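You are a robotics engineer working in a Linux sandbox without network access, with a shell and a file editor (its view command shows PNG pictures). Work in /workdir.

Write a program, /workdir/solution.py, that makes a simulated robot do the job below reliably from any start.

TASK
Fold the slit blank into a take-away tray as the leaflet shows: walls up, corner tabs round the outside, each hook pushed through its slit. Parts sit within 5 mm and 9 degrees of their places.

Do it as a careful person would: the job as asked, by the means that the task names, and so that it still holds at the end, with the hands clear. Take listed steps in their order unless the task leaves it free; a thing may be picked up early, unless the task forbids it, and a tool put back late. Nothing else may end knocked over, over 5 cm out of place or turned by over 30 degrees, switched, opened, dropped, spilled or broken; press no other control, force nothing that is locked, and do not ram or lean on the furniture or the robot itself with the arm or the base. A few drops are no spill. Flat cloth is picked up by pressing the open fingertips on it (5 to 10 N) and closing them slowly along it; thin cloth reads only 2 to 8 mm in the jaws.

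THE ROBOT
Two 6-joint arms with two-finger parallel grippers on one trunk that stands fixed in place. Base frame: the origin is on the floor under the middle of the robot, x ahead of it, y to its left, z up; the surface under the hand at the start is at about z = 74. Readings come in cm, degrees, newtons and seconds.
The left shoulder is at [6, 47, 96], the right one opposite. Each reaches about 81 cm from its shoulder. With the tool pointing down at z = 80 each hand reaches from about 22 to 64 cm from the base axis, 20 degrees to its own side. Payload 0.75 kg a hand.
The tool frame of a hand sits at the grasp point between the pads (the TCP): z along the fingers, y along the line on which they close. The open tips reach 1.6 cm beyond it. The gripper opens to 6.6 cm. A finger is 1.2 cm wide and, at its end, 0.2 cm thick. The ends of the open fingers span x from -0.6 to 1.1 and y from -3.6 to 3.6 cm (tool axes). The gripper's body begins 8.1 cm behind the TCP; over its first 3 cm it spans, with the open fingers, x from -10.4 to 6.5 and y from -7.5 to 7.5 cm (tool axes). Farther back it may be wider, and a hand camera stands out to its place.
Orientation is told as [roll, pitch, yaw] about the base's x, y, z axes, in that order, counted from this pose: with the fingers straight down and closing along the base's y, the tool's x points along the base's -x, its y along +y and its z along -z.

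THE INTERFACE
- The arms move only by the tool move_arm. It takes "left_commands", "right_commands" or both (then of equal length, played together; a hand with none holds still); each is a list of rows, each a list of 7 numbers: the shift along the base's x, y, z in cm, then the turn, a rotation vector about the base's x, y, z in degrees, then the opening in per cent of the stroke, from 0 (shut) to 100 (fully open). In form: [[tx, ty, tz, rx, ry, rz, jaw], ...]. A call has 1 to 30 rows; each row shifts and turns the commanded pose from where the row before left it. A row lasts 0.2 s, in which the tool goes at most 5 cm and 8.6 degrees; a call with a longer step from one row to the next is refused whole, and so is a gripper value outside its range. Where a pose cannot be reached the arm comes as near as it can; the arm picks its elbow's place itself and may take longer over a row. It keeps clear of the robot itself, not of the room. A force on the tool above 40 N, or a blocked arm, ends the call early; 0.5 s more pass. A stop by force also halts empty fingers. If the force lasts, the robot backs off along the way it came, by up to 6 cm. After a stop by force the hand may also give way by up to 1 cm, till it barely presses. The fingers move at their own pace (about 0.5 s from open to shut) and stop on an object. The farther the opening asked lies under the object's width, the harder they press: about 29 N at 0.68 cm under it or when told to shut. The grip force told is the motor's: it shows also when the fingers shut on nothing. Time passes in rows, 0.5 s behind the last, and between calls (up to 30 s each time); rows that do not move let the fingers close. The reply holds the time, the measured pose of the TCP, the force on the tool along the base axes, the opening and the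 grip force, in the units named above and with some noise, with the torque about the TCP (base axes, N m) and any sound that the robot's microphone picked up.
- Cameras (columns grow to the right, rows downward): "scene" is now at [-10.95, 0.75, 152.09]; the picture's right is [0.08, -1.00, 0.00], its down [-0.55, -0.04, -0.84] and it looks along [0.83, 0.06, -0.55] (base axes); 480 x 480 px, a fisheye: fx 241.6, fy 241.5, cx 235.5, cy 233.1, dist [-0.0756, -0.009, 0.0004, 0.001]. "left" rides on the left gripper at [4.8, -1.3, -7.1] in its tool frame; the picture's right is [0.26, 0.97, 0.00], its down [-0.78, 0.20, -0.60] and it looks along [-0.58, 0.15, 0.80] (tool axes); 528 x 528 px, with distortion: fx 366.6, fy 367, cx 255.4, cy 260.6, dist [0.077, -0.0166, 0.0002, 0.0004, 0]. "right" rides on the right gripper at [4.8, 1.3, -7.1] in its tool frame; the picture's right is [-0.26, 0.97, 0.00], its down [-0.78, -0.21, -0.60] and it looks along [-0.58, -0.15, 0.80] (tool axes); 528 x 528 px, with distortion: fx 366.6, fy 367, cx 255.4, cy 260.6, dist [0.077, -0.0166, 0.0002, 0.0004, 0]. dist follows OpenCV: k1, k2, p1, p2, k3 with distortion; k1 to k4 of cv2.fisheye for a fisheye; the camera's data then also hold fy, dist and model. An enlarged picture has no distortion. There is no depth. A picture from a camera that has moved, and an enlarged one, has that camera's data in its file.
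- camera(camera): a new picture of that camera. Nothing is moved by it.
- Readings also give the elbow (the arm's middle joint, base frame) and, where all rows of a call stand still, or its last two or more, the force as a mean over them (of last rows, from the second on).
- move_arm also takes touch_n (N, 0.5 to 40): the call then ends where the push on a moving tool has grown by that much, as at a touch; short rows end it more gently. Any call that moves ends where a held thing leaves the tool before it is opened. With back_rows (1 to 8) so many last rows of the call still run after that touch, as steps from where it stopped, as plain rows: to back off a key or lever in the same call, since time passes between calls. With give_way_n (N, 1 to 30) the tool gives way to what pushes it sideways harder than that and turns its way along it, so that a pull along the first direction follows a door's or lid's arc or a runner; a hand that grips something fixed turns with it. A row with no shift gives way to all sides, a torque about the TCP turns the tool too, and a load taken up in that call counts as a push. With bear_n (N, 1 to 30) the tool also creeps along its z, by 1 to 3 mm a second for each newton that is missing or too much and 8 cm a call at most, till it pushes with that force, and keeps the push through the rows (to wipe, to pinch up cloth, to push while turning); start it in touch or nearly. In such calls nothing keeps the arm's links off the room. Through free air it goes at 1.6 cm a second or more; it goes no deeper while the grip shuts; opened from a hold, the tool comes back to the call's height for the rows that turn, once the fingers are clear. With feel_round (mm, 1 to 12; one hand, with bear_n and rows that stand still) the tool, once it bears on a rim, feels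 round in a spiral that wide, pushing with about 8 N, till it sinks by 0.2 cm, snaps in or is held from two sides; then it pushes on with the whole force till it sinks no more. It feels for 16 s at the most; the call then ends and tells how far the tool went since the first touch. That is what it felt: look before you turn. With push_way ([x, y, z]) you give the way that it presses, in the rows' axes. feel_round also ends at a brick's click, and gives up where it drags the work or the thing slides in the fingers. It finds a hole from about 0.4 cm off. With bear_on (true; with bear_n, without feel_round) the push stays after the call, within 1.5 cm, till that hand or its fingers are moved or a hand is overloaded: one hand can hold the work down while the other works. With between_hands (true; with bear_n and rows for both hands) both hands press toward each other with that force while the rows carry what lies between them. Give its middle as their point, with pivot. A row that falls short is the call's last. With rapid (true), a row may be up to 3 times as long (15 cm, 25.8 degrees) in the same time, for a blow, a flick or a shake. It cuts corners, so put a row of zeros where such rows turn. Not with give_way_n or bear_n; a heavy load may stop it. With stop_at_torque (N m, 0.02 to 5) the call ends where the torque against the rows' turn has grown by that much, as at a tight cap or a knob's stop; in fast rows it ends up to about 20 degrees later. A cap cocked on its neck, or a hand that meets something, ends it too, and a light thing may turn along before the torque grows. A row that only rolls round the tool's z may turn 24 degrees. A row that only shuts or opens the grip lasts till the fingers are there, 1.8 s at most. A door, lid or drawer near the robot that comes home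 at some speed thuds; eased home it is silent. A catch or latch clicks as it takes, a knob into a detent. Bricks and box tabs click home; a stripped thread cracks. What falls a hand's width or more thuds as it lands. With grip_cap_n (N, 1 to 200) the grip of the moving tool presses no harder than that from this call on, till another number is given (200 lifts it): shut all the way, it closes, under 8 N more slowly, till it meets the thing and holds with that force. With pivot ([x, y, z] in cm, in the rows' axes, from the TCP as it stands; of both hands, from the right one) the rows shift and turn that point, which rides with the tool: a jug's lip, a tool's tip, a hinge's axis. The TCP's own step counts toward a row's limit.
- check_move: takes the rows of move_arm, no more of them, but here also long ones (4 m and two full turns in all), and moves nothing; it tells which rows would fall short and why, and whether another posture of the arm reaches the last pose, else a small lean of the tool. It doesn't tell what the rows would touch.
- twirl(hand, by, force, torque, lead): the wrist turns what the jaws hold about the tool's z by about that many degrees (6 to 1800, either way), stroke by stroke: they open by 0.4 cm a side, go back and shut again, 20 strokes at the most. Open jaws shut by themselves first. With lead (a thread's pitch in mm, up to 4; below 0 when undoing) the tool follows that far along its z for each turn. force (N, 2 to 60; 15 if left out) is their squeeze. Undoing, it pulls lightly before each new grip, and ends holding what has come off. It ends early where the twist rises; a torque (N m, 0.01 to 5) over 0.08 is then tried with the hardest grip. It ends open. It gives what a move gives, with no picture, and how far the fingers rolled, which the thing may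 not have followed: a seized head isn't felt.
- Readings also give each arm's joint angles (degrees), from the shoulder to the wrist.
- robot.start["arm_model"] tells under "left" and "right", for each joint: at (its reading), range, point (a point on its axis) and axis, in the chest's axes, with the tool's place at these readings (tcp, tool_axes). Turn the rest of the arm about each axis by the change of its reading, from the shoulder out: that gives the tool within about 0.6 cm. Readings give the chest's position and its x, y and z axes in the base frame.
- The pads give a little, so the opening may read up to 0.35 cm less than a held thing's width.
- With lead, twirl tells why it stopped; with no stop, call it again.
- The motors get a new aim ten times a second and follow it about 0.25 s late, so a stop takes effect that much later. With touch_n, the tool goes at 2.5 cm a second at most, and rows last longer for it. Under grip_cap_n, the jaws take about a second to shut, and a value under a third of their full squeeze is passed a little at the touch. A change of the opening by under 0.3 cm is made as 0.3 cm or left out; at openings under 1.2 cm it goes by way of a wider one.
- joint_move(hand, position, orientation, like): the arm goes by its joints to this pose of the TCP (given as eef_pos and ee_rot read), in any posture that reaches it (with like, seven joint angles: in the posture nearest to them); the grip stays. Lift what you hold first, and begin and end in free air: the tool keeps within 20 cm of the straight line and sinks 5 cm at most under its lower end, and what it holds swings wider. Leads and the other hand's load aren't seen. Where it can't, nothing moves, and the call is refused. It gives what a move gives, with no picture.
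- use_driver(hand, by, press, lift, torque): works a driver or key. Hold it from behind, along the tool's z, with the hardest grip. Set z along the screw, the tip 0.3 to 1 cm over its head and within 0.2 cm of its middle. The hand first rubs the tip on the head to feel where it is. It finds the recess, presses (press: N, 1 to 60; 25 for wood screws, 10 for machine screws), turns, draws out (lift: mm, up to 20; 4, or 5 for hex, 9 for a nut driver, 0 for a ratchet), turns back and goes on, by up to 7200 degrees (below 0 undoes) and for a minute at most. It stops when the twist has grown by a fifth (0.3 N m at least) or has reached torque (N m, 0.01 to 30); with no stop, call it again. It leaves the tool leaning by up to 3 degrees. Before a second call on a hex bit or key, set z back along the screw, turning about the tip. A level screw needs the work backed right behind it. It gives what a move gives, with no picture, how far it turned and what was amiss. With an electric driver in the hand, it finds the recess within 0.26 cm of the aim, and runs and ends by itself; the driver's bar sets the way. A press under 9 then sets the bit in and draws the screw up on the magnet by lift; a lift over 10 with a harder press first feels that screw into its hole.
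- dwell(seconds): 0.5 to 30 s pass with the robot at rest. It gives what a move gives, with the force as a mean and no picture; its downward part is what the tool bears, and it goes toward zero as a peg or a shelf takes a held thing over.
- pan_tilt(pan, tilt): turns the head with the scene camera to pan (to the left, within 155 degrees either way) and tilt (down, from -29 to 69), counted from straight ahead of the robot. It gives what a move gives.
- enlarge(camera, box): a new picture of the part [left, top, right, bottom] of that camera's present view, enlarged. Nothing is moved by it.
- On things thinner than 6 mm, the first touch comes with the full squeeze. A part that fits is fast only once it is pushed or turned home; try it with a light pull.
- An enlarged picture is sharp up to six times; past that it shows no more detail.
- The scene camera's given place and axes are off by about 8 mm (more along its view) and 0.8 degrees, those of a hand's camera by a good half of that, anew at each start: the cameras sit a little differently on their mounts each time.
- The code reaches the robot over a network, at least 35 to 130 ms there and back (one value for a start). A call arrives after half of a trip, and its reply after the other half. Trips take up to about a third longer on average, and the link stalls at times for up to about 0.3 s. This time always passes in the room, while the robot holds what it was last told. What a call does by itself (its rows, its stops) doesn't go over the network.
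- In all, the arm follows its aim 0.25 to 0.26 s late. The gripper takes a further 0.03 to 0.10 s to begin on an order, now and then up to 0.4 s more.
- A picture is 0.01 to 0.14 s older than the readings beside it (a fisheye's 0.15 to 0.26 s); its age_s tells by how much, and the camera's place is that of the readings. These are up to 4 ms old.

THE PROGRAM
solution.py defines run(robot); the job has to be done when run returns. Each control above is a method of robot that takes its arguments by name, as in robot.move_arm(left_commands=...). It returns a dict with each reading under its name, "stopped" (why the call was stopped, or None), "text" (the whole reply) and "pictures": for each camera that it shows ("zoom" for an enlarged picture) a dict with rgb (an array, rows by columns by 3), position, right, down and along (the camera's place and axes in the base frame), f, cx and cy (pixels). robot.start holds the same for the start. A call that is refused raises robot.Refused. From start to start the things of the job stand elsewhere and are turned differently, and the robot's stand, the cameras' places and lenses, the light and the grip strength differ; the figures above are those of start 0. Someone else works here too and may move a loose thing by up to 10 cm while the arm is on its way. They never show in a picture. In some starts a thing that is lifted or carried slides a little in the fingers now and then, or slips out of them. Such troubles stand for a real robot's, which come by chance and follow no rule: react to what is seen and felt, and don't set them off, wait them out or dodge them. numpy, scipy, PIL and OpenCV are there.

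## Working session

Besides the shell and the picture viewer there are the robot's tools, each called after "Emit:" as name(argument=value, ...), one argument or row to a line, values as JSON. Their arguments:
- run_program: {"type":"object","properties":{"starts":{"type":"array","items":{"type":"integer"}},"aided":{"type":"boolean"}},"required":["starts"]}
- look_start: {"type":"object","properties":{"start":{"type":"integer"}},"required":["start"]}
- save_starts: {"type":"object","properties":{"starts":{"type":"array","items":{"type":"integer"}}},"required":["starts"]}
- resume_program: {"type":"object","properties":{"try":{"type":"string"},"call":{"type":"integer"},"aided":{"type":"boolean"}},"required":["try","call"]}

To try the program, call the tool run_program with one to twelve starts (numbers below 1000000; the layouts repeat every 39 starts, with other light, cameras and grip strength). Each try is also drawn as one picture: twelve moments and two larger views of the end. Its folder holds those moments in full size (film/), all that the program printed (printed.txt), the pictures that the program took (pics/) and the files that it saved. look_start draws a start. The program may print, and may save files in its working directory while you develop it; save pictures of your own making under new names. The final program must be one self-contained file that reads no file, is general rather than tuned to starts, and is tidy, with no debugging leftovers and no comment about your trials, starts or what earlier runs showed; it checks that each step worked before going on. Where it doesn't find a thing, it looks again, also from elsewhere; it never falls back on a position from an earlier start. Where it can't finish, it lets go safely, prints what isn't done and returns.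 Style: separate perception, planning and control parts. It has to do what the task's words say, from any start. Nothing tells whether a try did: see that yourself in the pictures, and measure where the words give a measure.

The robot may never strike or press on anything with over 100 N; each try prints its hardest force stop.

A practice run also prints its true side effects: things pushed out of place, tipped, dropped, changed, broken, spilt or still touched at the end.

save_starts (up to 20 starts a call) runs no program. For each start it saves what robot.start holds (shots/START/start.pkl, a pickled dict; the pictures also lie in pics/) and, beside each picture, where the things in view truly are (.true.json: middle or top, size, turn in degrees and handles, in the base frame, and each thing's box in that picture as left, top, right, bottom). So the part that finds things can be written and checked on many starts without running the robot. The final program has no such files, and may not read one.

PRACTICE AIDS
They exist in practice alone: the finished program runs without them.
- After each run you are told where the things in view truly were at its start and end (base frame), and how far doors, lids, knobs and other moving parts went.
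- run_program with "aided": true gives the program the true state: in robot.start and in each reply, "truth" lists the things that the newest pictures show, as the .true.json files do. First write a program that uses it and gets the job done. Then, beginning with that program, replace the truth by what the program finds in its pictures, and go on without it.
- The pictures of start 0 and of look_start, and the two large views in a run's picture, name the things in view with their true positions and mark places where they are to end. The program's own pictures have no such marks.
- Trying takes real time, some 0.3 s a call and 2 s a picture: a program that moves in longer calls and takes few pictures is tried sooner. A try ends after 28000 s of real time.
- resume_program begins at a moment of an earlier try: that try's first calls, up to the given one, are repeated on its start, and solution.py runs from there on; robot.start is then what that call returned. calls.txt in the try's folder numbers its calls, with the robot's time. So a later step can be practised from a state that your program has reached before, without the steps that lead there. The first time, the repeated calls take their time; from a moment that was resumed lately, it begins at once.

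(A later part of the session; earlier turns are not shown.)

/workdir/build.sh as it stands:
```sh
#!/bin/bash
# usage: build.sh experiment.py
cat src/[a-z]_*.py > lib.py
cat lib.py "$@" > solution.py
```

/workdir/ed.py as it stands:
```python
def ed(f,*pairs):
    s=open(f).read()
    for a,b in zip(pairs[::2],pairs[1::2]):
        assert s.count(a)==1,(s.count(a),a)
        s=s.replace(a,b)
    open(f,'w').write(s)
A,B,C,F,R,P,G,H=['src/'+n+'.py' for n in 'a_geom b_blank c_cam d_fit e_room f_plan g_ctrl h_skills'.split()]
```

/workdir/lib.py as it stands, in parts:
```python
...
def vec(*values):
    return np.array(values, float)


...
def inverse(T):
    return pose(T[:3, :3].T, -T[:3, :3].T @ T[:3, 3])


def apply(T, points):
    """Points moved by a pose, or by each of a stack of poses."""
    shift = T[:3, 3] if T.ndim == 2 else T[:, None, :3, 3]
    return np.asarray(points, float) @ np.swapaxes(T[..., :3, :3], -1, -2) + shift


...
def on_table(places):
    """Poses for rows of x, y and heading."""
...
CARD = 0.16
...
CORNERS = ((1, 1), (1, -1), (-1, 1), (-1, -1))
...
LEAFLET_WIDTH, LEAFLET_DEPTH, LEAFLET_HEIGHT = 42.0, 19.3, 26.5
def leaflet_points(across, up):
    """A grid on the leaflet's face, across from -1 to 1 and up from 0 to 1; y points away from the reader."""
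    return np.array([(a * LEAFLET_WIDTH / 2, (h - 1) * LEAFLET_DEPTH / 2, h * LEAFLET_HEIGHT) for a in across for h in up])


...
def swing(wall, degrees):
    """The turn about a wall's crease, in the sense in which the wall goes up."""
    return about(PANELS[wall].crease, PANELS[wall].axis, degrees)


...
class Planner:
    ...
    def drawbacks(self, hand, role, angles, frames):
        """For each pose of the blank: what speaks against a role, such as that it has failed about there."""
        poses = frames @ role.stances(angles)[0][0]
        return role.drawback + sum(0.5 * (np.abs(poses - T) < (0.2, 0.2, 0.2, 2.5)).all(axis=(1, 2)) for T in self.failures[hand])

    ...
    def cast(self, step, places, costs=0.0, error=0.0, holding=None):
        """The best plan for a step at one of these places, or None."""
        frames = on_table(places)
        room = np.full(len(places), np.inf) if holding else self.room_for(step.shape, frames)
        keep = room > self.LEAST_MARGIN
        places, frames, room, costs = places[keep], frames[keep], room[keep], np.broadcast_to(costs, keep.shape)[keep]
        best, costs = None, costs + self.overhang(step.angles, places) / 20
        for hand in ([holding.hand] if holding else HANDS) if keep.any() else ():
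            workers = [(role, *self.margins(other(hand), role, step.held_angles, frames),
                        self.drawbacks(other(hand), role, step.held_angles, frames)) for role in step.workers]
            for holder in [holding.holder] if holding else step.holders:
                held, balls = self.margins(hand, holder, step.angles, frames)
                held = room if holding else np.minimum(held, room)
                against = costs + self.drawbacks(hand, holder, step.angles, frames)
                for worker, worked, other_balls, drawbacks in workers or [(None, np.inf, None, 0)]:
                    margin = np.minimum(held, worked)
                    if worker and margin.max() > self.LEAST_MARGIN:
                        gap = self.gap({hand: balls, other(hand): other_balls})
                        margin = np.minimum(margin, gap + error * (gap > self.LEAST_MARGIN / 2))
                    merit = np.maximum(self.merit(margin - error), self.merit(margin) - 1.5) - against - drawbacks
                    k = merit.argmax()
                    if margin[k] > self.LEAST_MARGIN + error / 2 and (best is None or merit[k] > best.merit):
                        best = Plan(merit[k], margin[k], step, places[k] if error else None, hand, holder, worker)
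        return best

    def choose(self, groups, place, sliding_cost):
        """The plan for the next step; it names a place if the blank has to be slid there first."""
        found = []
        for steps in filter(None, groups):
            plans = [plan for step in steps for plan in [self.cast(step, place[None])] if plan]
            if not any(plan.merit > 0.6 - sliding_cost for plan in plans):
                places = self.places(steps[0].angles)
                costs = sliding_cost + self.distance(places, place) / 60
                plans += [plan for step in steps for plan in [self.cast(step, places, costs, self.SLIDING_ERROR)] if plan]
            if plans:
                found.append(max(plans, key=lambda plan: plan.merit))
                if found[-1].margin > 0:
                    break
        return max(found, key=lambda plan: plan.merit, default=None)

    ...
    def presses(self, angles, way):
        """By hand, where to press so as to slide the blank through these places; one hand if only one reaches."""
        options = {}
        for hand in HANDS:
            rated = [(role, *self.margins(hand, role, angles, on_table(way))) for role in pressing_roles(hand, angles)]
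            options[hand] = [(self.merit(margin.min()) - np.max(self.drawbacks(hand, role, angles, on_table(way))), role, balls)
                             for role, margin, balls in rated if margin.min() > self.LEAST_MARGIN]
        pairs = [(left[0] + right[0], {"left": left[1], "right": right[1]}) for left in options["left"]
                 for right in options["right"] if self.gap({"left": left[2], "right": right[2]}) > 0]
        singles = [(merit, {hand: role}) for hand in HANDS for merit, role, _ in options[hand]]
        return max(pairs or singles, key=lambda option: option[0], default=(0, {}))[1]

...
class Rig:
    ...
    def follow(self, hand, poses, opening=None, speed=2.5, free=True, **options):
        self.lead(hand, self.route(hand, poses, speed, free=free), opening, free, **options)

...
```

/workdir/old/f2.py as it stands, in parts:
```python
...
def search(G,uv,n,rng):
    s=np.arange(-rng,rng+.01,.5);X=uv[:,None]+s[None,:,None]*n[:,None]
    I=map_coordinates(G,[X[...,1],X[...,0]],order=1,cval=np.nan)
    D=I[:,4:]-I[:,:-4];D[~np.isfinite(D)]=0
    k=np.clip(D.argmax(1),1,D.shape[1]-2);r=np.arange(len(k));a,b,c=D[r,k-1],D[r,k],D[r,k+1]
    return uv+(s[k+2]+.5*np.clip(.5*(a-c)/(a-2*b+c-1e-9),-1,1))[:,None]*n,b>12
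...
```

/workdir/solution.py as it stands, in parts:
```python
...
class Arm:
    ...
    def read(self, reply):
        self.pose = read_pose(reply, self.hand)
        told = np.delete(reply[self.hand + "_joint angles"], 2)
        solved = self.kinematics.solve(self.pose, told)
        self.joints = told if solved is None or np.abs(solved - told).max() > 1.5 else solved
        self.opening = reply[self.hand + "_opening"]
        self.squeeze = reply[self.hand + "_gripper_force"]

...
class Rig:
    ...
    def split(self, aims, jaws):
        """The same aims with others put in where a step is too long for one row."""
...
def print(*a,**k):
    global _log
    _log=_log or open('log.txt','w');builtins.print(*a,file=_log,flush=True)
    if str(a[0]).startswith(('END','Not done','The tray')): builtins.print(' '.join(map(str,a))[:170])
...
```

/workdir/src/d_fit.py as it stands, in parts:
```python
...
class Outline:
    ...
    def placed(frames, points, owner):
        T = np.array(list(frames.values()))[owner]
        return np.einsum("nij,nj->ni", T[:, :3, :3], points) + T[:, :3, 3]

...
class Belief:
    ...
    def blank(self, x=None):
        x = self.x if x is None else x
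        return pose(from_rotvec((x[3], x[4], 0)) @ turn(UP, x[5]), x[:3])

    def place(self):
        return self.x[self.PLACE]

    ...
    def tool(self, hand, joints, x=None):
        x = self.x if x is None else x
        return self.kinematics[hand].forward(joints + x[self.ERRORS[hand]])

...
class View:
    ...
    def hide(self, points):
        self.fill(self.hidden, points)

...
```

```bash
cd /workdir && cat src/e_room.py src/c_cam.py
```

```text
# ---------------------------------------------------------------- perception: the table from the head camera

LEAFLET_WIDTH, LEAFLET_DEPTH, LEAFLET_HEIGHT = 42.0, 19.3, 26.5


def leaflet_points(across, up):
    """A grid on the leaflet's face, across from -1 to 1 and up from 0 to 1; y points away from the reader."""
    return np.array([(a * LEAFLET_WIDTH / 2, (h - 1) * LEAFLET_DEPTH / 2, h * LEAFLET_HEIGHT) for a in across for h in up])


def look_up(image, view, places, points):
    """The image's values at these points of a thing, for each of its places; zero outside the picture."""
    uv = np.clip(np.rint(view.pixels(apply(on_table(places), points))).astype(int) + 1, 0, len(image) + 1)
    return np.pad(image, 1)[uv[..., 1], uv[..., 0]]


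def narrow_down(score, place):
    """Climbs from a place (x, y, heading) to the best one nearby, in ever smaller steps."""
    for step in (1.0, 0.5, 0.25):
        places = place + grid(*[np.arange(-3, 4)] * 3) * vec(1, 1, 2.5) * step
        scores = score(places, step)
        place = places[scores >= scores.max() - 1e-4].mean(axis=0)
    return scores.max(), place


def seek(score, places, least, last_seen):
    """The likely places of a thing, best first; where it was last seen counts for a little more."""
    scores = np.concatenate([score(part, 2.0) for part in np.array_split(places, len(places) // 4000 + 1)])
    results = []
    for _ in range(5):
        start = places[scores.argmax()]
        results.append(narrow_down(score, start))
        scores[(np.abs(places - start) < (5, 5, 15)).all(axis=1)] = -np.inf
    if last_seen is not None:
        value, place = narrow_down(score, last_seen)
        results.append((1.05 * value, place))
    found = []
    for value, place in sorted(results, key=lambda result: -result[0]):
        if value > least and not any((np.abs(place - better) < (2, 2, 6)).all() for better in found):
            found.append(place)
    return found


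def leaflet_score(view):
    """Rates places of the leaflet by how its rim steps from white paper down to what lies around."""
    shade = np.log(view.picture.grey + 10)
    shown = (view.hidden == 0).astype(np.float32)
    paper = shown * ~view.table * (1 - 0.7 * view.card)

    def score(places, step):
        count = 5 if step > 1 else 12
        rims = []
        for inset in (0.8 * step + 0.12, -0.8 * step - 0.12):
            a, h = 1 - 2 * inset / LEAFLET_WIDTH, inset / LEAFLET_HEIGHT
            rims.append(np.vstack([leaflet_points(np.linspace(-0.9, 0.9, 2 * count), [h]),
                                   leaflet_points(np.linspace(-0.9, 0.9, count), [1 - h]),
                                   leaflet_points([-a, a], np.linspace(0.08, 0.9, count))]))
        inner, outer = (look_up(shade, view, places, rim) for rim in rims)
        weight = look_up(paper, view, places, rims[0]) * look_up(shown, view, places, rims[1])
        return (np.tanh((inner - outer) / 0.35) * weight).mean(axis=1)

    return score


def find_leaflet(view, last_seen):
    """Likely places (x, y, heading) of the leaflet."""
    places = grid(np.arange(44, 90, 2.0), np.arange(-50, 51, 2.0), np.arange(-150, -29, 6.0))
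    return seek(leaflet_score(view), places, 0.18, last_seen)


def find_blank(view, belief):
    """Places (x, y, heading) at which the blank, folded as believed, covers most card and least table."""
    frames = fold(belief.x[belief.ANGLES])
    points = np.vstack([apply(frames[name], panel.patches) for name, panel in PANELS.items()])
    faces = np.array([frames[name][:3, 2] * panel.patch_area for name, panel in PANELS.items() for _ in panel.patches])
    image = cv2.GaussianBlur(view.card.astype(np.float32) - view.table, (0, 0), 1.5)

    def score(places, step):
        some, T = slice(None, None, 3 if step > 1 else 1), on_table(places)
        areas = np.abs(np.einsum("nji,nj->ni", T[:, :3, :3], view.picture.pose[:3, 3] - T[:, :3, 3]) @ faces[some].T)
        return np.average(look_up(image, view, places, points[some]), axis=1, weights=areas)

    heading = belief.place()[2]
    places = grid(np.arange(16, 62, 3.0), np.arange(-42, 43, 3.0), heading + np.arange(-90, 90, 10.0))
    return seek(score, places, 0.15, belief.place())


def find_table(view):
    """Points that span the part of the table top that is seen."""
    xs, ys = np.arange(15.0, 75), np.arange(-55.0, 56)
    points = grid(xs, ys, [0])
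    top = look_up(view.table, view, [(0, 0, 0)], points).reshape(len(xs), len(ys)).astype(np.uint8)
    return points[cv2.morphologyEx(top, cv2.MORPH_OPEN, np.ones((3, 3), np.uint8)).ravel() > 0, :2]


def sight_plate(belief, picture):
    """Corrects the head camera's pose by the front edge of the robot's own plate."""
    points = np.array([(PLATE_FRONT, y, PLATE_TOP) for y in np.arange(-30, 31, 2.0)])

    def pixels(x):
        return picture.pixels(apply(inverse(belief.camera("scene", picture, x=x)), points))

    uv = pixels(belief.x)
    reach = 3 * picture.focal[1] / np.linalg.norm(picture.pose[:3, 3] - points.mean(axis=0))
    offsets = np.arange(reach + 3, -reach, -0.5)
    colours = np.array([sample(np.log(channel + 10), uv[:, None] + np.outer(offsets, (0, 1)))
                        for channel in cv2.split(picture.smooth)])
    unlike = np.abs(colours - colours[..., :4].mean(axis=-1, keepdims=True)).max(axis=0)
    on_plate = np.maximum.accumulate(unlike, axis=1) < 0.15
    offset, height = best_step((unlike[:, 7:] - unlike[:, 3:-4]) * on_plate[:, :-7], offsets[5:-2])
    good = (height > 0.15) & picture.inside(uv + np.outer(offset, (0, 1)))
    if good.sum() < 8:
        return
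    good &= np.abs(offset - np.median(offset[good])) < reach / 6
    belief.observe(lambda x: pixels(x)[good, 1], uv[good, 1] + offset[good], reach / 6)


class Room:
    """What bounds the work: the robot's plate, the leaflet and the rim of the table."""
    PLATE_GAP, LEAFLET_GAP = vec(0.7, 0.3), 1.2
    UNSEEN, TRUST = 25.5, 5.0       # up to here the plate hides the table, which is trusted to go on so far

    def __init__(self):
        self.leaflet, self.table = None, None

    def extend_table(self, points):
        known = [] if self.table is None else [self.table.points[self.table.vertices]]
        self.table = ConvexHull(np.vstack(known + [points[:, :2]]))

    def table_margin(self, points, trusting=False):
        """How far points lie inside the table's rim."""
        sides, hidden = self.table.equations, (self.table.points[self.table.simplices, 0] < self.UNSEEN).all(axis=1)
        return (trusting * self.TRUST * hidden - points[..., :2] @ sides[:, :2].T - sides[:, 2]).min(axis=-1)

    def beyond_table(self, middle):
        """Squares in the table's plane, round about this point, that lie beyond its rim."""
        if self.table is None:
            return []
        spots = middle + grid(np.arange(-30, 30.1, 1.5), np.arange(-30, 30.1, 1.5), [0])
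        return spots[self.table_margin(spots, trusting=True) < 0, None] + grid((-0.75, 0.75), (-0.75, 0.75), [0])

    def clearance(self, points, light=False):
        """How far points keep beyond the gaps; for light card, a want of room at the leaflet counts less."""
        ahead = points[..., 0] - PLATE_FRONT - self.PLATE_GAP[0]
        beyond = np.maximum(points[..., 2] - PLATE_TOP, PLATE_BOTTOM - 0.7 - points[..., 2]) - self.PLATE_GAP[1]
        clear = np.where((ahead > 0) & (beyond > 0), np.hypot(ahead, beyond), np.maximum(ahead, beyond))
        if self.leaflet is None:
            return clear
        x, y, z = np.moveaxis(apply(inverse(on_table(self.leaflet)), points), -1, 0)
        slope = arctan(LEAFLET_DEPTH / 2, LEAFLET_HEIGHT)
        before = z * sin(slope) - (y + LEAFLET_DEPTH / 2) * cos(slope)
        outside = np.maximum(before, np.maximum(np.abs(x) - LEAFLET_WIDTH / 2, z - LEAFLET_HEIGHT) - 1)
        outside -= self.LEAFLET_GAP
        return np.minimum(clear, np.maximum(outside, outside / 6) if light else outside)


# ---------------------------------------------------------------- perception: pictures

class Picture:
    def __init__(self, data):
        self.rgb = np.asarray(data["rgb"])
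        self.size = self.rgb.shape[0]
        u, _, v = np.linalg.svd(np.column_stack([data["right"], data["down"], data["along"]]))
        self.pose = pose(u @ v, data["position"])
        self.focal = vec(data["f"], data.get("fy", data["f"]))
        self.centre = vec(data["cx"], data["cy"])
        self.model, self.dist = data.get("model"), data.get("dist")
        self.smooth = cv2.GaussianBlur(self.rgb.astype(np.float32), (0, 0), 0.7)
        self.grey = self.smooth.mean(axis=2)
        self.brown = (self.smooth[..., 0] - self.smooth[..., 2]) / (self.smooth.sum(axis=2) + 40)

    def pixels(self, X):
        """Pixels of points given in the camera's frame; points outside its cone land far off."""
        depth = np.maximum(X[..., 2], np.hypot(X[..., 0], X[..., 1]) / 4 + 1e-6)
        x = X[..., :2] / depth[..., None]
        r = np.hypot(x[..., 0], x[..., 1]) + 1e-9
        d = self.dist
        if self.model == "fisheye":
            a = np.arctan(r)
            x = x * (a * (1 + d[0] * a**2 + d[1] * a**4 + d[2] * a**6 + d[3] * a**8) / r)[..., None]
        elif self.model is not None:
            a, b, r2 = x[..., 0], x[..., 1], np.minimum(r, 1.5)**2
            k = 1 + d[0] * r2 + d[1] * r2**2 + d[4] * r2**3
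            x = np.stack([a * k + 2 * d[2] * a * b + d[3] * (r2 + 2 * a * a),
                          b * k + d[2] * (r2 + 2 * b * b) + 2 * d[3] * a * b], axis=-1)
        return x * self.focal + self.centre

    def inside(self, uv, border=4):
        return ((uv > border) & (uv < self.size - 1 - border)).all(axis=-1)


def sample(image, uv):
    return map_coordinates(image, [uv[..., 1], uv[..., 0]], order=1, mode="nearest")


def best_step(score, offsets):
    """Sub-pixel place and height of each row's highest value."""
    k = np.clip(score.argmax(axis=1), 1, score.shape[1] - 2)
    rows = np.arange(len(k))
    a, b, c = score[rows, k - 1], score[rows, k], score[rows, k + 1]
    shift = np.clip(0.5 * (a - c) / np.minimum(a - 2 * b + c, -1e-9), -1, 1)
    return offsets[k] + shift * (offsets[1] - offsets[0]), b


def steps_along(image, uv, normal, reach):
    """How much the image falls along each normal, at every half pixel within reach."""
    offsets = np.arange(-np.ceil(reach) - 1, np.ceil(reach) + 1.01, 0.5)
    profile = sample(image, uv[:, None] + offsets[None, :, None] * normal[:, None])
    return profile[:, :-4] - profile[:, 4:], offsets[2:-2]


def finger_outline(opening):
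    """Points and tangents of both fingertips' outline as the hand's camera sees it (tool frame)."""
    points, tangents = [], []
    for side in (1, -1):
        y = opening / 2 - 0.025
        outer = vec(TIP[0] + TIP_HALF_WIDTH, side * (y + TIP_THICKNESS), TIP[2])
        near = vec(TIP[0] + TIP_HALF_WIDTH, side * y, TIP[2])
        far = vec(TIP[0] - TIP_HALF_WIDTH, side * y, TIP[2])
        for a, b, shares in ((outer + 2.5 * vec(0.2, side * 0.433, -1), outer, np.linspace(0.04, 0.96, 16)),
                             (near, far, np.linspace(0.12, 0.88, 10)),
                             (far, far + 3 * vec(-0.35, side * 0.094, -1), np.linspace(0.04, 0.96, 16))):
            points.append(a + shares[:, None] * (b - a))
            tangents.append(np.tile(unit(b - a) * side, (len(shares), 1)))
    return np.vstack(points), np.vstack(tangents)


def find_camera_mount(picture, mount, opening):
    """The hand camera's true place on the tool, from the outline of its open fingers; None if unseen."""
    points, tangents = finger_outline(opening)

    def seen(step, at=points):
        return picture.pixels(apply(inverse(nudged(mount, step)), at))

    def normals(step):
        along = seen(step, points + 0.01 * tangents) - seen(step)
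        return np.c_[-along[:, 1], along[:, 0]] / np.linalg.norm(along, axis=1)[:, None]

    dark = np.minimum(cv2.GaussianBlur(picture.grey, (0, 0), 2), 90)
    normal = normals(np.zeros(6))

    def contrast(step):
        uv = seen(step)
        return (sample(dark, uv + 4 * normal) - sample(dark, uv - 4 * normal)).mean()

    R = mount[:3, :3]
    across = np.arange(-1.6, 1.61, 0.12)
    step = max((np.r_[R @ vec(x, y, z), 0, 0, 0] for z in np.arange(-1.5, 1.51, 0.5) for x in across for y in across),
               key=contrast)
    prior = np.diag(1 / vec(0.5, 0.5, 0.5, 0.3, 0.3, 0.3)**2) * 0.25
    for reach in (12, 8, 5, 3, 3):
        uv, normal = seen(step), normals(step)
        offset, height = best_step(*steps_along(-picture.grey, uv, normal, reach))
        J = np.column_stack([((seen(step + 0.01 * e) - uv) * normal).sum(axis=1) / 0.01 for e in np.eye(6)])
        change = np.zeros(6)
        for _ in range(5):
            weight = (height > 10) / (1 + ((offset - J @ change) / (reach / 5))**2)
            change = np.linalg.solve((J.T * weight) @ J + prior, (J.T * weight) @ offset - prior @ step)
        step = step + change
    matched = ((height > 10) & (np.abs(offset) < 1)).reshape(2, -1).mean(axis=1)
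    return nudged(mount, step) if matched.min() > 0.7 else None
```

```bash
cd /workdir && ./build.sh && python3 - <<'EOF'
import ast,re,collections
s=open('solution.py').read();t=ast.parse(s)
defs=set();uses=collections.Counter()
for n in ast.walk(t):
    if isinstance(n,(ast.FunctionDef,ast.ClassDef)): defs.add(n.name)
    elif isinstance(n,ast.alias): defs.add((n.asname or n.name))
    elif isinstance(n,ast.Name): (defs.add(n.id) if isinstance(n.ctx,ast.Store) else uses.update([n.id]))
    elif isinstance(n,ast.Attribute): (defs.add(n.attr) if isinstance(n.ctx,ast.Store) else uses.update([n.attr]))
print('unused',sorted(d for d in defs if not uses[d]))
for f in ast.walk(t):
    if isinstance(f,ast.FunctionDef):
        st={n.id for n in ast.walk(f) if isinstance(n,ast.Name) and isinstance(n.ctx,ast.Store)}|{a.arg for a in f.args.args}
        ld={n.id for n in ast.walk(f) if isinstance(n,ast.Name) and isinstance(n.ctx,ast.Load)}
        if st-ld-{'_','self'}: print(f.name,st-ld-{'_','self'})
L=s.split('\n');print(len(L))
for i,l in enumerate(L):
    if len(l)>120: print(i+1,len(l),l.strip())
print([l for l in L if re.search(r'truth|open\(|pickle',l)])
EOF
```

```text
unused ['_', '__init__', 'limits', 'run']
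stances {'angles'}
stances {'angles'}
stances {'angles'}
stances {'angles'}
2127
287 124 "%s %s %s" % (side, end, part) for part in ("tab", "hook") for end in ("right", "left") for side in ("back", "front")]))
558 125 self.observe(lambda x: apply(inverse(self.frames(x)[flap]) @ self.tool(hand, joints, x), line)[:, 2], CARD / 2, 0.08)
578 121 face = apply(on_table(leaflet), leaflet_points(np.linspace(-1, 1, 9), np.linspace(0, 1, 6))).reshape(9, 6, 3)
816 123 return np.array([(a * LEAFLET_WIDTH / 2, (h - 1) * LEAFLET_DEPTH / 2, h * LEAFLET_HEIGHT) for a in across for h in up])
1174 123 return self.placed(angles, angle, (0.72, -CARD / 2 - gap), np.interp(angle, (90, 125, 180), (-25, -12, 0)), offset)
1257 126 names = {kind: "%s the %s" % (verb, NAMES[hook]) for kind, verb in ((Twist, "bend"), (Curl, "square"), (Tuck, "push in"))}
1317 130 return role.drawback + sum(0.5 * (np.abs(poses - T) < (0.2, 0.2, 0.2, 2.5)).all(axis=(1, 2)) for T in self.failures[hand])
1377 122 plans += [plan for step in steps for plan in [self.cast(step, places, costs, self.SLIDING_ERROR)] if plan]
1419 128 options[hand] = [(self.merit(margin.min()) - np.max(self.drawbacks(hand, role, angles, on_table(way))), role, balls)
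1506 124 self.aim = self.aim + 0.5 * np.clip(error, -limit, limit) * ((travel > 2 * self.STILL) | (error * self.heading < 0))
1531 122 return inverse(self.belief.blank()) @ self.belief.tool(hand, self.arms[hand].joints if joints is None else joints)
1660 123 path += list(np.linspace(path[-1], stop, int(np.max(np.abs(stop - path[-1]) / vec(4, 4, 5, 6, 6, 7))) + 2)[1:])
1720 124 """Finds the leaflet, the table and the blank from the head, turning it elsewhere if need be; False if it cannot."""
1877 130 self.rig.follow(hand, [swing(role.wall, angle) @ T for angle in np.linspace(0, role.LEAN + role.lean, 4)[1:]], free=False)
2091 125 groups = [[step for step in steps if self.tries[step.name] < self.TRIES] for steps in open_steps(angles, self.tries)]
2114 125 amiss += ["the %s is not in its slit" % NAMES[("hook", *corner)] for corner in CORNERS if not locked(corner, angles)]
[]
```

```bash
cd /workdir && grep -n 'limits' src/*.py; python3 - <<'EOF'
from ed import *
ed(B,'''for part in ("tab", "hook") for end in ("right", "left") for side in ("back", "front")]))''',
'''for part in ("tab", "hook")
    for end in ("right", "left") for side in ("back", "front")]))''')
ed(F,'''line)[:, 2], CARD / 2, 0.08)''','''line)[:, 2],
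                     CARD / 2, 0.08)''',
'''            face = apply(on_table(leaflet), leaflet_points(np.linspace(-1, 1, 9), np.linspace(0, 1, 6))).reshape(9, 6, 3)
            for i, j in np.ndindex(8, 5):
                self.hide(face[i:i + 2''','''            face = apply(on_table(leaflet), leaflet_points(np.linspace(-1, 1, 9), np.linspace(0, 1, 6)))
            for i, j in np.ndindex(8, 5):
                self.hide(face.reshape(9, 6, 3)[i:i + 2''')
ed(R,'''h * LEAFLET_HEIGHT) for a in across''','''h * LEAFLET_HEIGHT)
                     for a in across''')
ed(P,'''        return self.placed(angles, angle, (0.72, -CARD / 2 - gap), np.interp(angle, (90, 125, 180), (-25, -12, 0)), offset)''',
'''        spin = np.interp(angle, (90, 125, 180), (-25, -12, 0))
        return self.placed(angles, angle, (0.72, -CARD / 2 - gap), spin, offset)''',
'''NAMES[hook]) for kind, verb''','''NAMES[hook])
             for kind, verb''',
'''        return role.drawback + sum(0.5 * (np.abs(poses - T) < (0.2, 0.2, 0.2, 2.5)).all(axis=(1, 2)) for T in self.failures[hand])''',
'''        failures = sum((np.abs(poses - T) < (0.2, 0.2, 0.2, 2.5)).all(axis=(1, 2)) for T in self.failures[hand])
        return role.drawback + 0.5 * failures''',
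'''plans = [plan for step in steps for plan in [self.cast(step, place[None])] if plan]''',
'''plans = list(filter(None, (self.cast(step, place[None]) for step in steps)))''',
'''plans += [plan for step in steps for plan in [self.cast(step, places, costs, self.SLIDING_ERROR)] if plan]''',
'''plans += filter(None, (self.cast(step, places, costs, self.SLIDING_ERROR) for step in steps))''',
'''        options = {}
''','''        options, frames = {}, on_table(way)
''','''angles, on_table(way))) for role in''','''angles, frames)) for role in''',
'''np.max(self.drawbacks(hand, role, angles, on_table(way))), role, balls)
                             for role''','''np.max(self.drawbacks(hand, role, angles, frames)),
                              role, balls) for role''')
ed(G,'''        self.aim = self.aim + 0.5 * np.clip(error, -limit, limit) * ((travel > 2 * self.STILL) | (error * self.heading < 0))''',
'''        telling = (travel > 2 * self.STILL) | (error * self.heading < 0)
        self.aim = self.aim + 0.5 * np.clip(error, -limit, limit) * telling''',
'''        return inverse(self.belief.blank()) @ self.belief.tool(hand, self.arms[hand].joints if joints is None else joints)''',
'''        joints = self.arms[hand].joints if joints is None else joints
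        return inverse(self.belief.blank()) @ self.belief.tool(hand, joints)''',
'''            path += list(np.linspace(path[-1], stop, int(np.max(np.abs(stop - path[-1]) / vec(4, 4, 5, 6, 6, 7))) + 2)[1:])''',
'''            rows = int(np.max(np.abs(stop - path[-1]) / vec(4, 4, 5, 6, 6, 7))) + 1
            path += list(np.linspace(path[-1], stop, rows + 1)[1:])''',
'''Finds the leaflet, the table and the blank from the head, turning it elsewhere if need be; False if it cannot.''',
'''Finds the leaflet, the table and the blank, turning the head elsewhere if need be; False if it cannot.''')
ed(H,'''        self.rig.follow(hand, [swing(role.wall, angle) @ T for angle in np.linspace(0, role.LEAN + role.lean, 4)[1:]], free=False)''',
'''        leans = np.linspace(0, role.LEAN + role.lean, 4)[1:]
        self.rig.follow(hand, [swing(role.wall, lean) @ T for lean in leans], free=False)''',
'''< self.TRIES] for steps in''','''< self.TRIES]
                  for steps in''',
'''NAMES[("hook", *corner)] for corner in CORNERS if''','''NAMES[("hook", *corner)]
                  for corner in CORNERS if''')
s=open(A).read()
open(A,'w').write('''"""Folds a slit blank into a take-away tray.

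Perception fits a hinged model of the blank to the pictures. Planning reads the next step off that model and shares
it out between the hands. Control carries it out: all four walls are creased and stood up, then at each corner the
hook is bent square, the tab is swung round the outside of the end wall, and the hook is pushed through its slit.
Lengths are in cm and angles in degrees.
"""
'''+s)
EOF
```

```text
src/a_geom.py:166:        self.limits = np.delete(np.array(model["range"]), 2, axis=0)
src/f_plan.py:337:        """For each pose of the blank: how far a role keeps from the arm's limits and from the things around."""
```

```bash
cd /workdir && sed -i '/self.limits = np.delete/d' src/a_geom.py && ./build.sh && awk 'length>120' solution.py | wc -l && python3 refit.py 075_74 66 | cut -c1-100 && timeout 500 python3 t2.py 0 3 | tail -4 | cut -c1-200; cmp lib.py solution.py && cp -r src old/src_077
```

```text
0
66 True 606 643 0 tint 0.001 E-=91>96~1/97 S+=91>53~1/53 S-=50>51~1/53 T-+=90>51~2/51 H-+=92>80~10/7
3 slides 7 worst -0.1 draw 0.4 _ce_ceoocB_cFrrtu'ktu_k_tu'_k_t'uk(-0.1) 8s
```

Emit:
run_program(
  starts=[78,79,81,83,85,92,93,95,102,104,106,109],
)

```text
start 78: the program ran to its end; ended at 1411 s after 939 calls; force stops 0; side effects: none; picture: runs/077_start78/film.png
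truly, at the start (base frame, cm): slit tray blank middle [37.1, 12.6, 74.1], turned -69.0 degrees; slit tray blank front right corner tab middle [31.1, -7.8, 74.1], turned to 0.0 degrees (shut 90.0, open 0.0); slit tray blank right end wall middle [43.2, -3.2, 74.1], turned to 0.0 degrees (shut 90.0, open 0.0); slit tray blank front right hook middle [31.9, -9.8, 74.1], turned to 0.0 degrees (shut 90.0, open 0.0); slit tray blank front side wall middle [25.2, 8.0, 74.1], turned to 0.0 degrees (shut 90.0, open 0.0); slit tray blank back left hook middle [42.3, 35.0, 74.1], turned to 0.0 degrees (shut 90.0, open 0.0); slit tray blank back left corner tab middle [43.1, 32.9, 74.1], turned to 0.0 degrees (shut 90.0, open 0.0); slit tray blank left end wall middle [31.0, 28.4, 74.1], turned to 0.0 degrees (shut 90.0, open 0.0); slit tray blank back right corner tab middle [55.2, 1.6, 74.1], turned to 0.0 degrees (shut 90.0, open 0.0); slit tray blank back right hook middle [56.0, -0.5, 74.1], turned to 0.0 degrees (shut 90.0, open 0.0); slit tray blank back side wall middle [49.0, 17.2, 74.1], turned to 0.0 degrees (shut 90.0, open 0.0); tray leaflet middle [66.5, 14.8, 87.3], turned -75.0 degrees
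truly, at the end (base frame, cm): slit tray blank middle [35.2, -2.0, 74.1], turned -91.0 degrees; slit tray blank front right corner tab middle [25.5, -17.1, 76.1], turned to 89.5 degrees (shut 90.0, open 0.0); slit tray blank right end wall middle [34.9, -17.1, 76.0], turned to 89.4 degrees (shut 90.0, open 0.0); slit tray blank front right hook middle [27.2, -16.7, 76.1], turned to 92.1 degrees (shut 90.0, open 0.0); slit tray blank back right hook middle [42.6, -17.0, 76.1], turned to 92.0 degrees (shut 90.0, open 0.0); slit tray blank front left corner tab middle [26.1, 13.5, 76.1], turned to 89.5 degrees (shut 90.0, open 0.0); slit tray blank front left hook middle [27.7, 13.0, 76.1], turned to 93.5 degrees (shut 90.0, open 0.0); slit tray blank back right corner tab middle [44.2, -17.5, 76.1], turned to 89.9 degrees (shut 90.0, open 0.0); slit tray blank left end wall middle [35.5, 13.1, 76.0], turned to 89.4 degrees (shut 90.0, open 0.0); slit tray blank back left hook middle [43.2, 12.7, 76.1], turned to 93.9 degrees (shut 90.0, open 0.0); slit tray blank back left corner tab middle [44.8, 13.1, 76.1], turned to 90.1 degrees (shut 90.0, open 0.0); slit tray blank front side wall middle [24.3, -1.8, 76.0], turned to 90.4 degrees (shut 90.0, open 0.0); slit tray blank back side wall middle [46.0, -2.2, 76.0], turned to 90.9 degrees (shut 90.0, open 0.0); tray leaflet middle [66.5, 14.8, 87.3], turned -75.0 degrees
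truly, parts that move: slit tray blank front right corner tab turns from 90 (shut) to 0 (open) degrees: 0 at the start, 0 to 90.4 on the way, 89.5 at the end; slit tray blank right end wall turns from 90 (shut) to 0 (open) degrees: 0 at the start, 0 to 170.4 on the way, 89.4 at the end; slit tray blank front right hook turns from 90 (shut) to 0 (open) degrees: 0 at the start, 0 to 172 on the way, 92.1 at the end; slit tray blank front side wall turns from 90 (shut) to 0 (open) degrees: 0 at the start, 0 to 90.9 on the way, 90.4 at the end; slit tray blank back left hook turns from 90 (shut) to 0 (open) degrees: 0 at the start, -1 to 172 on the way, 93.9 at the end; slit tray blank back left corner tab turns from 90 (shut) to 0 (open) degrees: 0 at the start, 0 to 90.2 on the way, 90.1 at the end; slit tray blank left end wall turns from 90 (shut) to 0 (open) degrees: 0 at the start, 0 to 172 on the way, 89.4 at the end; slit tray blank back right corner tab turns from 90 (shut) to 0 (open) degrees: 0 at the start, 0 to 90.3 on the way, 89.9 at the end
Trying again: the left hand does not see the blank where it was
The tray is folded and all four hooks hold.

start 79: the program ran to its end; ended at 1492 s after 1064 calls; force stops 0; side effects: none; picture: runs/077_start79/film.png
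truly, at the start (base frame, cm): slit tray blank middle [29.6, -2.6, 74.1], turned -107.0 degrees; slit tray blank back right hook middle [36.4, -24.5, 74.1], turned to 0.0 degrees (shut 90.0, open 0.0); slit tray blank back right corner tab middle [37.1, -22.4, 74.1], turned to 0.0 degrees (shut 90.0, open 0.0); tray leaflet middle [61.1, -18.8, 87.3], turned -88.0 degrees; slit tray blank right end wall middle [24.7, -18.8, 74.1], turned to 0.0 degrees (shut 90.0, open 0.0); slit tray blank back side wall middle [41.9, -6.3, 74.1], turned to 0.0 degrees (shut 90.0, open 0.0); slit tray blank left end wall middle [34.6, 13.6, 74.1], turned to 0.0 degrees (shut 90.0, open 0.0); slit tray blank back left corner tab middle [46.9, 9.7, 74.1], turned to 0.0 degrees (shut 90.0, open 0.0); slit tray blank back left hook middle [47.5, 11.8, 74.1], turned to 0.0 degrees (shut 90.0, open 0.0)
truly, at the end (base frame, cm): slit tray blank middle [32.3, -0.3, 74.1], turned -90.0 degrees; slit tray blank right end wall middle [32.3, -15.4, 76.0], turned to 89.6 degrees (shut 90.0, open 0.0); slit tray blank left end wall middle [32.3, 14.8, 76.0], turned to 89.4 degrees (shut 90.0, open 0.0); slit tray blank front right hook middle [24.6, -15.1, 76.1], turned to 92.4 degrees (shut 90.0, open 0.0); slit tray blank front right corner tab middle [22.9, -15.6, 76.1], turned to 89.7 degrees (shut 90.0, open 0.0); slit tray blank front left hook middle [24.6, 14.5, 76.1], turned to 89.3 degrees (shut 90.0, open 0.0); slit tray blank front left corner tab middle [22.9, 15.0, 76.1], turned to 89.9 degrees (shut 90.0, open 0.0); slit tray blank back right hook middle [39.9, -15.1, 76.1], turned to 90.5 degrees (shut 90.0, open 0.0); slit tray blank back right corner tab middle [41.6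, -15.6, 76.1], turned to 89.9 degrees (shut 90.0, open 0.0); slit tray blank back left hook middle [40.0, 14.5, 76.1], turned to 92.1 degrees (shut 90.0, open 0.0); slit tray blank back left corner tab middle [41.6, 15.0, 76.1], turned to 90.1 degrees (shut 90.0, open 0.0); tray leaflet middle [61.2, -18.8, 87.3], turned -89.0 degrees; slit tray blank front side wall middle [21.4, -0.3, 76.0], turned to 90.7 degrees (shut 90.0, open 0.0); slit tray blank back side wall middle [43.2, -0.3, 76.0], turned to 90.9 degrees (shut 90.0, open 0.0)
truly, parts that move: slit tray blank back right hook turns from 90 (shut) to 0 (open) degrees: 0 at the start, 0 to 172 on the way, 90.5 at the end; slit tray blank back right corner tab turns from 90 (shut) to 0 (open) degrees: 0 at the start, 0 to 90.5 on the way, 89.9 at the end; slit tray blank right end wall turns from 90 (shut) to 0 (open) degrees: 0 at the start, 0 to 172 on the way, 89.6 at the end; slit tray blank back side wall turns from 90 (shut) to 0 (open) degrees: 0 at the start, 0 to 90.9 on the way, 90.9 at the end; slit tray blank left end wall turns from 90 (shut) to 0 (open) degrees: 0 at the start, -1.6 to 168.6 on the way, 89.4 at the end; slit tray blank back left corner tab turns from 90 (shut) to 0 (open) degrees: 0 at the start, 0 to 90.2 on the way, 90.1 at the end; slit tray blank back left hook turns from 90 (shut) to 0 (open) degrees: 0 at the start, 0 to 172 on the way, 92.1 at the end; slit tray blank front left hook turns from 90 (shut) to 0 (open) degrees: 0 at the start, 0 to 172 on the way, 89.3 at the end
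The tray is folded and all four hooks hold.

start 81: the program ran to its end; ended at 1601 s after 1073 calls; force stops 0; side effects: none; picture: runs/077_start81/film.png
truly, at the start (base frame, cm): slit tray blank middle [31.4, 0.0, 74.1], turned -108.0 degrees; slit tray blank back right corner tab middle [38.4, -20.1, 74.1], turned to 0.0 degrees (shut 90.0, open 0.0); slit tray blank back right hook middle [37.6, -22.1, 74.1], turned to 0.0 degrees (shut 90.0, open 0.0); tray leaflet middle [57.9, -21.7, 87.3], turned -111.0 degrees; slit tray blank back side wall middle [43.5, -4.1, 74.1], turned to 0.0 degrees (shut 90.0, open 0.0); slit tray blank right end wall middle [26.0, -16.1, 74.1], turned to 0.0 degrees (shut 90.0, open 0.0); slit tray blank front side wall middle [19.2, 4.0, 74.1], turned to 0.0 degrees (shut 90.0, open 0.0); slit tray blank front left corner tab middle [24.4, 20.0, 74.1], turned to 0.0 degrees (shut 90.0, open 0.0); slit tray blank left end wall middle [36.7, 16.1, 74.1], turned to 0.0 degrees (shut 90.0, open 0.0); slit tray blank front left hook middle [25.1, 22.1, 74.1], turned to 0.0 degrees (shut 90.0, open 0.0); slit tray blank back left corner tab middle [48.9, 11.9, 74.1], turned to 0.0 degrees (shut 90.0, open 0.0); slit tray blank back left hook middle [49.6, 14.0, 74.1], turned to 0.0 degrees (shut 90.0, open 0.0)
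truly, at the end (base frame, cm): slit tray blank middle [36.8, 5.7, 74.1], turned -113.0 degrees; slit tray blank front left corner tab middle [34.2, 23.5, 76.1], turned to 89.6 degrees (shut 90.0, open 0.0); slit tray blank front left hook middle [35.6, 22.4, 76.1], turned to 93.4 degrees (shut 90.0, open 0.0); slit tray blank left end wall middle [42.7, 19.5, 76.0], turned to 89.4 degrees (shut 90.0, open 0.0); slit tray blank back right corner tab middle [39.4, -12.1, 76.1], turned to 89.8 degrees (shut 90.0, open 0.0); slit tray blank back right hook middle [38.0, -11.0, 76.1], turned to 91.9 degrees (shut 90.0, open 0.0); slit tray blank front side wall middle [26.8, 10.0, 76.0], turned to 90.3 degrees (shut 90.0, open 0.0); slit tray blank right end wall middle [30.9, -8.2, 76.0], turned to 89.4 degrees (shut 90.0, open 0.0); slit tray blank back left hook middle [49.7, 16.2, 76.1], turned to 94.0 degrees (shut 90.0, open 0.0); tray leaflet middle [57.9, -21.7, 87.3], turned -111.0 degrees; slit tray blank back left corner tab middle [51.4, 16.1, 76.1], turned to 90.2 degrees (shut 90.0, open 0.0); slit tray blank front right hook middle [23.9, -4.9, 76.1], turned to 90.2 degrees (shut 90.0, open 0.0); slit tray blank front right corner tab middle [22.1, -4.7, 76.1], turned to 89.2 degrees (shut 90.0, open 0.0); slit tray blank back side wall middle [46.8, 1.4, 76.0], turned to 90.9 degrees (shut 90.0, open 0.0)
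truly, parts that move: slit tray blank back right corner tab turns from 90 (shut) to 0 (open) degrees: 0 at the start, 0 to 90.2 on the way, 89.8 at the end; slit tray blank back right hook turns from 90 (shut) to 0 (open) degrees: 0 at the start, 0 to 172 on the way, 91.9 at the end; slit tray blank back side wall turns from 90 (shut) to 0 (open) degrees: 0 at the start, 0 to 90.9 on the way, 90.9 at the end; slit tray blank right end wall turns from 90 (shut) to 0 (open) degrees: 0 at the start, 0 to 172 on the way, 89.4 at the end; slit tray blank front side wall turns from 90 (shut) to 0 (open) degrees: 0 at the start, 0 to 90.9 on the way, 90.3 at the end; slit tray blank front left corner tab turns from 90 (shut) to 0 (open) degrees: 0 at the start, 0 to 90.4 on the way, 89.6 at the end; slit tray blank left end wall turns from 90 (shut) to 0 (open) degrees: 0 at the start, -0.2 to 172 on the way, 89.4 at the end; slit tray blank front left hook turns from 90 (shut) to 0 (open) degrees: 0 at the start, 0 to 172 on the way, 93.4 at the end
The tray is folded and all four hooks hold.

start 83: the program ran to its end; ended at 1492 s after 1029 calls; force stops 0; side effects: none; picture: runs/077_start83/film.png
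truly, at the start (base frame, cm): slit tray blank middle [28.1, 0.3, 74.1], turned -79.0 degrees; slit tray blank back left corner tab middle [37.7, 19.3, 74.1], turned to 0.0 degrees (shut 90.0, open 0.0); slit tray blank back left hook middle [37.3, 21.4, 74.1], turned to 0.0 degrees (shut 90.0, open 0.0); slit tray blank left end wall middle [25.0, 17.0, 74.1], turned to 0.0 degrees (shut 90.0, open 0.0); tray leaflet middle [58.6, 8.2, 87.3], turned -91.0 degrees; slit tray blank back side wall middle [40.7, 2.7, 74.1], turned to 0.0 degrees (shut 90.0, open 0.0); slit tray blank right end wall middle [31.3, -16.3, 74.1], turned to 0.0 degrees (shut 90.0, open 0.0); slit tray blank back right corner tab middle [43.9, -13.8, 74.1], turned to 0.0 degrees (shut 90.0, open 0.0); slit tray blank back right hook middle [44.3, -16.0, 74.1], turned to 0.0 degrees (shut 90.0, open 0.0)
truly, at the end (base frame, cm): slit tray blank middle [37.4, -3.2, 74.1], turned -89.0 degrees; slit tray blank front right corner tab middle [28.2, -18.6, 76.1], turned to 90.2 degrees (shut 90.0, open 0.0); slit tray blank front right hook middle [29.9, -18.1, 76.1], turned to 90.6 degrees (shut 90.0, open 0.0); slit tray blank right end wall middle [37.6, -18.3, 76.0], turned to 89.4 degrees (shut 90.0, open 0.0); slit tray blank back right hook middle [45.3, -17.9, 76.1], turned to 90.1 degrees (shut 90.0, open 0.0); slit tray blank front left corner tab middle [27.9, 12.0, 76.1], turned to 89.2 degrees (shut 90.0, open 0.0); slit tray blank back right corner tab middle [47.0, -18.4, 76.1], turned to 89.9 degrees (shut 90.0, open 0.0); slit tray blank front left hook middle [29.6, 11.6, 76.1], turned to 93.3 degrees (shut 90.0, open 0.0); slit tray blank left end wall middle [37.3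, 11.9, 76.0], turned to 89.4 degrees (shut 90.0, open 0.0); slit tray blank back left hook middle [45.0, 11.7, 76.1], turned to 93.3 degrees (shut 90.0, open 0.0); slit tray blank back left corner tab middle [46.6, 12.2, 76.1], turned to 89.7 degrees (shut 90.0, open 0.0); slit tray blank front side wall middle [26.6, -3.3, 76.0], turned to 90.9 degrees (shut 90.0, open 0.0); slit tray blank back side wall middle [48.3, -3.1, 76.0], turned to 90.7 degrees (shut 90.0, open 0.0); tray leaflet middle [59.6, 8.3, 87.3], turned -90.0 degrees
truly, parts that move: slit tray blank back left corner tab turns from 90 (shut) to 0 (open) degrees: 0 at the start, 0 to 90.3 on the way, 89.7 at the end; slit tray blank back left hook turns from 90 (shut) to 0 (open) degrees: 0 at the start, -0.2 to 172 on the way, 93.3 at the end; slit tray blank left end wall turns from 90 (shut) to 0 (open) degrees: 0 at the start, -1 to 165.6 on the way, 89.4 at the end; slit tray blank back side wall turns from 90 (shut) to 0 (open) degrees: 0 at the start, -1.4 to 90.9 on the way, 90.7 at the end; slit tray blank right end wall turns from 90 (shut) to 0 (open) degrees: 0 at the start, 0 to 165.1 on the way, 89.4 at the end; slit tray blank back right corner tab turns from 90 (shut) to 0 (open) degrees: 0 at the start, 0 to 90.3 on the way, 89.9 at the end; slit tray blank back right hook turns from 90 (shut) to 0 (open) degrees: 0 at the start, -0.2 to 172 on the way, 90.1 at the end; slit tray blank front side wall turns from 90 (shut) to 0 (open) degrees: 0.1 at the start, 0 to 90.9 on the way, 90.9 at the end
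The tray is folded and all four hooks hold.

start 85: the program ran to its end; ended at 1587 s after 1045 calls; force stops 0; side effects: none; picture: runs/077_start85/film.png
truly, at the start (base frame, cm): slit tray blank middle [37.9, -16.8, 74.1], turned -122.0 degrees; slit tray blank right end wall middle [29.0, -31.3, 74.1], turned to 0.0 degrees (shut 90.0, open 0.0); slit tray blank front left corner tab middle [35.7, 4.3, 74.1], turned to 0.0 degrees (shut 90.0, open 0.0); slit tray blank back right hook middle [38.9, -39.8, 74.1], turned to 0.0 degrees (shut 90.0, open 0.0); slit tray blank front left hook middle [36.9, 6.1, 74.1], turned to 0.0 degrees (shut 90.0, open 0.0); slit tray blank back right corner tab middle [40.1, -37.9, 74.1], turned to 0.0 degrees (shut 90.0, open 0.0); slit tray blank left end wall middle [46.8, -2.4, 74.1], turned to 0.0 degrees (shut 90.0, open 0.0); slit tray blank front side wall middle [27.0, -10.2, 74.1], turned to 0.0 degrees (shut 90.0, open 0.0); slit tray blank back side wall middle [48.8, -23.5, 74.1], turned to 0.0 degrees (shut 90.0, open 0.0); slit tray blank back left corner tab middle [57.7, -9.3, 74.1], turned to 0.0 degrees (shut 90.0, open 0.0); slit tray blank back left hook middle [58.9, -7.4, 74.1], turned to 0.0 degrees (shut 90.0, open 0.0); tray leaflet middle [66.6, -21.6, 87.3], turned -124.0 degrees
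truly, at the end (base frame, cm): slit tray blank middle [44.7, -0.6, 74.1], turned -96.0 degrees; slit tray blank front right corner tab middle [33.8, -15.0, 76.1], turned to 89.2 degrees (shut 90.0, open 0.0); slit tray blank front right hook middle [35.5, -14.7, 76.1], turned to 89.9 degrees (shut 90.0, open 0.0); slit tray blank front left corner tab middle [36.8, 15.5, 76.1], turned to 89.5 degrees (shut 90.0, open 0.0); slit tray blank front left hook middle [38.5, 14.9, 76.1], turned to 91.8 degrees (shut 90.0, open 0.0); slit tray blank right end wall middle [43.2, -15.6, 76.0], turned to 89.4 degrees (shut 90.0, open 0.0); slit tray blank left end wall middle [46.1, 14.4, 76.0], turned to 89.4 degrees (shut 90.0, open 0.0); slit tray blank back right hook middle [50.8, -16.1, 76.1], turned to 92.0 degrees (shut 90.0, open 0.0); slit tray blank back right corner tab middle [52.4, -16.8, 76.1], turned to 90.0 degrees (shut 90.0, open 0.0); slit tray blank back left hook middle [53.8, 13.3, 76.1], turned to 94.0 degrees (shut 90.0, open 0.0); slit tray blank back left corner tab middle [55.5, 13.7, 76.1], turned to 89.8 degrees (shut 90.0, open 0.0); slit tray blank front side wall middle [33.8, 0.4, 76.0], turned to 90.3 degrees (shut 90.0, open 0.0); tray leaflet middle [67.7, -22.8, 87.3], turned -124.0 degrees; slit tray blank back side wall middle [55.5, -1.7, 76.0], turned to 90.9 degrees (shut 90.0, open 0.0)
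truly, parts that move: slit tray blank right end wall turns from 90 (shut) to 0 (open) degrees: 0 at the start, 0 to 164.6 on the way, 89.4 at the end; slit tray blank front left corner tab turns from 90 (shut) to 0 (open) degrees: 0 at the start, 0 to 90.2 on the way, 89.5 at the end; slit tray blank back right hook turns from 90 (shut) to 0 (open) degrees: 0 at the start, -0.5 to 172 on the way, 92 at the end; slit tray blank front left hook turns from 90 (shut) to 0 (open) degrees: 0 at the start, 0 to 172 on the way, 91.8 at the end; slit tray blank back right corner tab turns from 90 (shut) to 0 (open) degrees: 0 at the start, 0 to 90.2 on the way, 90 at the end; slit tray blank left end wall turns from 90 (shut) to 0 (open) degrees: 0 at the start, -2.1 to 172 on the way, 89.4 at the end; slit tray blank front side wall turns from 90 (shut) to 0 (open) degrees: 0 at the start, 0 to 90.9 on the way, 90.3 at the end; slit tray blank back side wall turns from 90 (shut) to 0 (open) degrees: 0 at the start, 0 to 90.9 on the way, 90.9 at the end
Trying again: the right hand does not see the blank where it was
The tray is folded and all four hooks hold.

start 92: the program ran to its end; ended at 2128 s after 1460 calls; force stops 0; side effects: none; picture: runs/077_start92/film.png
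truly, at the start (base frame, cm): slit tray blank middle [28.9, 12.9, 74.1], turned -95.0 degrees; slit tray blank right end wall middle [27.4, -4.0, 74.1], turned to 0.0 degrees (shut 90.0, open 0.0); slit tray blank back right corner tab middle [40.3, -5.0, 74.1], turned to 0.0 degrees (shut 90.0, open 0.0); slit tray blank back right hook middle [40.1, -7.2, 74.1], turned to 0.0 degrees (shut 90.0, open 0.0); slit tray blank back side wall middle [41.7, 11.7, 74.1], turned to 0.0 degrees (shut 90.0, open 0.0); slit tray blank back left hook middle [43.5, 30.7, 74.1], turned to 0.0 degrees (shut 90.0, open 0.0); slit tray blank back left corner tab middle [43.3, 28.5, 74.1], turned to 0.0 degrees (shut 90.0, open 0.0); slit tray blank left end wall middle [30.5, 29.8, 74.1], turned to 0.0 degrees (shut 90.0, open 0.0); tray leaflet middle [64.3, 24.5, 87.3], turned -107.0 degrees
truly, at the end (base frame, cm): slit tray blank middle [37.4, -4.6, 74.1], turned -68.0 degrees; slit tray blank front right corner tab middle [34.5, -22.3, 76.1], turned to 90.1 degrees (shut 90.0, open 0.0); slit tray blank front right hook middle [35.8, -21.2, 76.1], turned to 97.6 degrees (shut 90.0, open 0.0); slit tray blank right end wall middle [43.1, -18.6, 76.0], turned to 89.4 degrees (shut 90.0, open 0.0); slit tray blank back left corner tab middle [40.3, 13.1, 76.1], turned to 89.5 degrees (shut 90.0, open 0.0); slit tray blank back left hook middle [38.9, 12.0, 76.1], turned to 92.3 degrees (shut 90.0, open 0.0); slit tray blank left end wall middle [31.7, 9.4, 76.0], turned to 89.5 degrees (shut 90.0, open 0.0); slit tray blank front side wall middle [27.4, -8.7, 76.0], turned to 90.9 degrees (shut 90.0, open 0.0); slit tray blank back right hook middle [50.1, -15.4, 76.1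], turned to 91.0 degrees (shut 90.0, open 0.0); slit tray blank back right corner tab middle [51.9, -15.2, 76.1], turned to 90.0 degrees (shut 90.0, open 0.0); slit tray blank front left hook middle [24.7, 6.3, 76.1], turned to 91.0 degrees (shut 90.0, open 0.0); slit tray blank front left corner tab middle [23.0, 6.1, 76.1], turned to 88.7 degrees (shut 90.0, open 0.0); tray leaflet middle [64.5, 24.4, 87.3], turned -106.0 degrees; slit tray blank back side wall middle [47.5, -0.5, 76.0], turned to 90.8 degrees (shut 90.0, open 0.0)
truly, parts that move: slit tray blank right end wall turns from 90 (shut) to 0 (open) degrees: 0 at the start, -2.1 to 170.6 on the way, 89.4 at the end; slit tray blank back right corner tab turns from 90 (shut) to 0 (open) degrees: 0 at the start, 0 to 90.1 on the way, 90 at the end; slit tray blank back right hook turns from 90 (shut) to 0 (open) degrees: 0 at the start, -0.5 to 172 on the way, 91 at the end; slit tray blank back side wall turns from 90 (shut) to 0 (open) degrees: 0 at the start, 0 to 90.9 on the way, 90.8 at the end; slit tray blank back left hook turns from 90 (shut) to 0 (open) degrees: 0 at the start, 0 to 172 on the way, 92.3 at the end; slit tray blank back left corner tab turns from 90 (shut) to 0 (open) degrees: 0 at the start, 0 to 90.4 on the way, 89.5 at the end; slit tray blank left end wall turns from 90 (shut) to 0 (open) degrees: 0 at the start, 0 to 172 on the way, 89.5 at the end; slit tray blank front side wall turns from 90 (shut) to 0 (open) degrees: 0.1 at the start, 0 to 90.9 on the way, 90.9 at the end
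Trying again: the left hand does not see the blank where it was
Trying again: the right hand does not see the blank where it was
Trying again: the right hand does not see the blank where it was
The tray is folded and all four hooks hold.

start 93: the program ran to its end; ended at 1442 s after 1063 calls; force stops 0; side effects: none; picture: runs/077_start93/film.png
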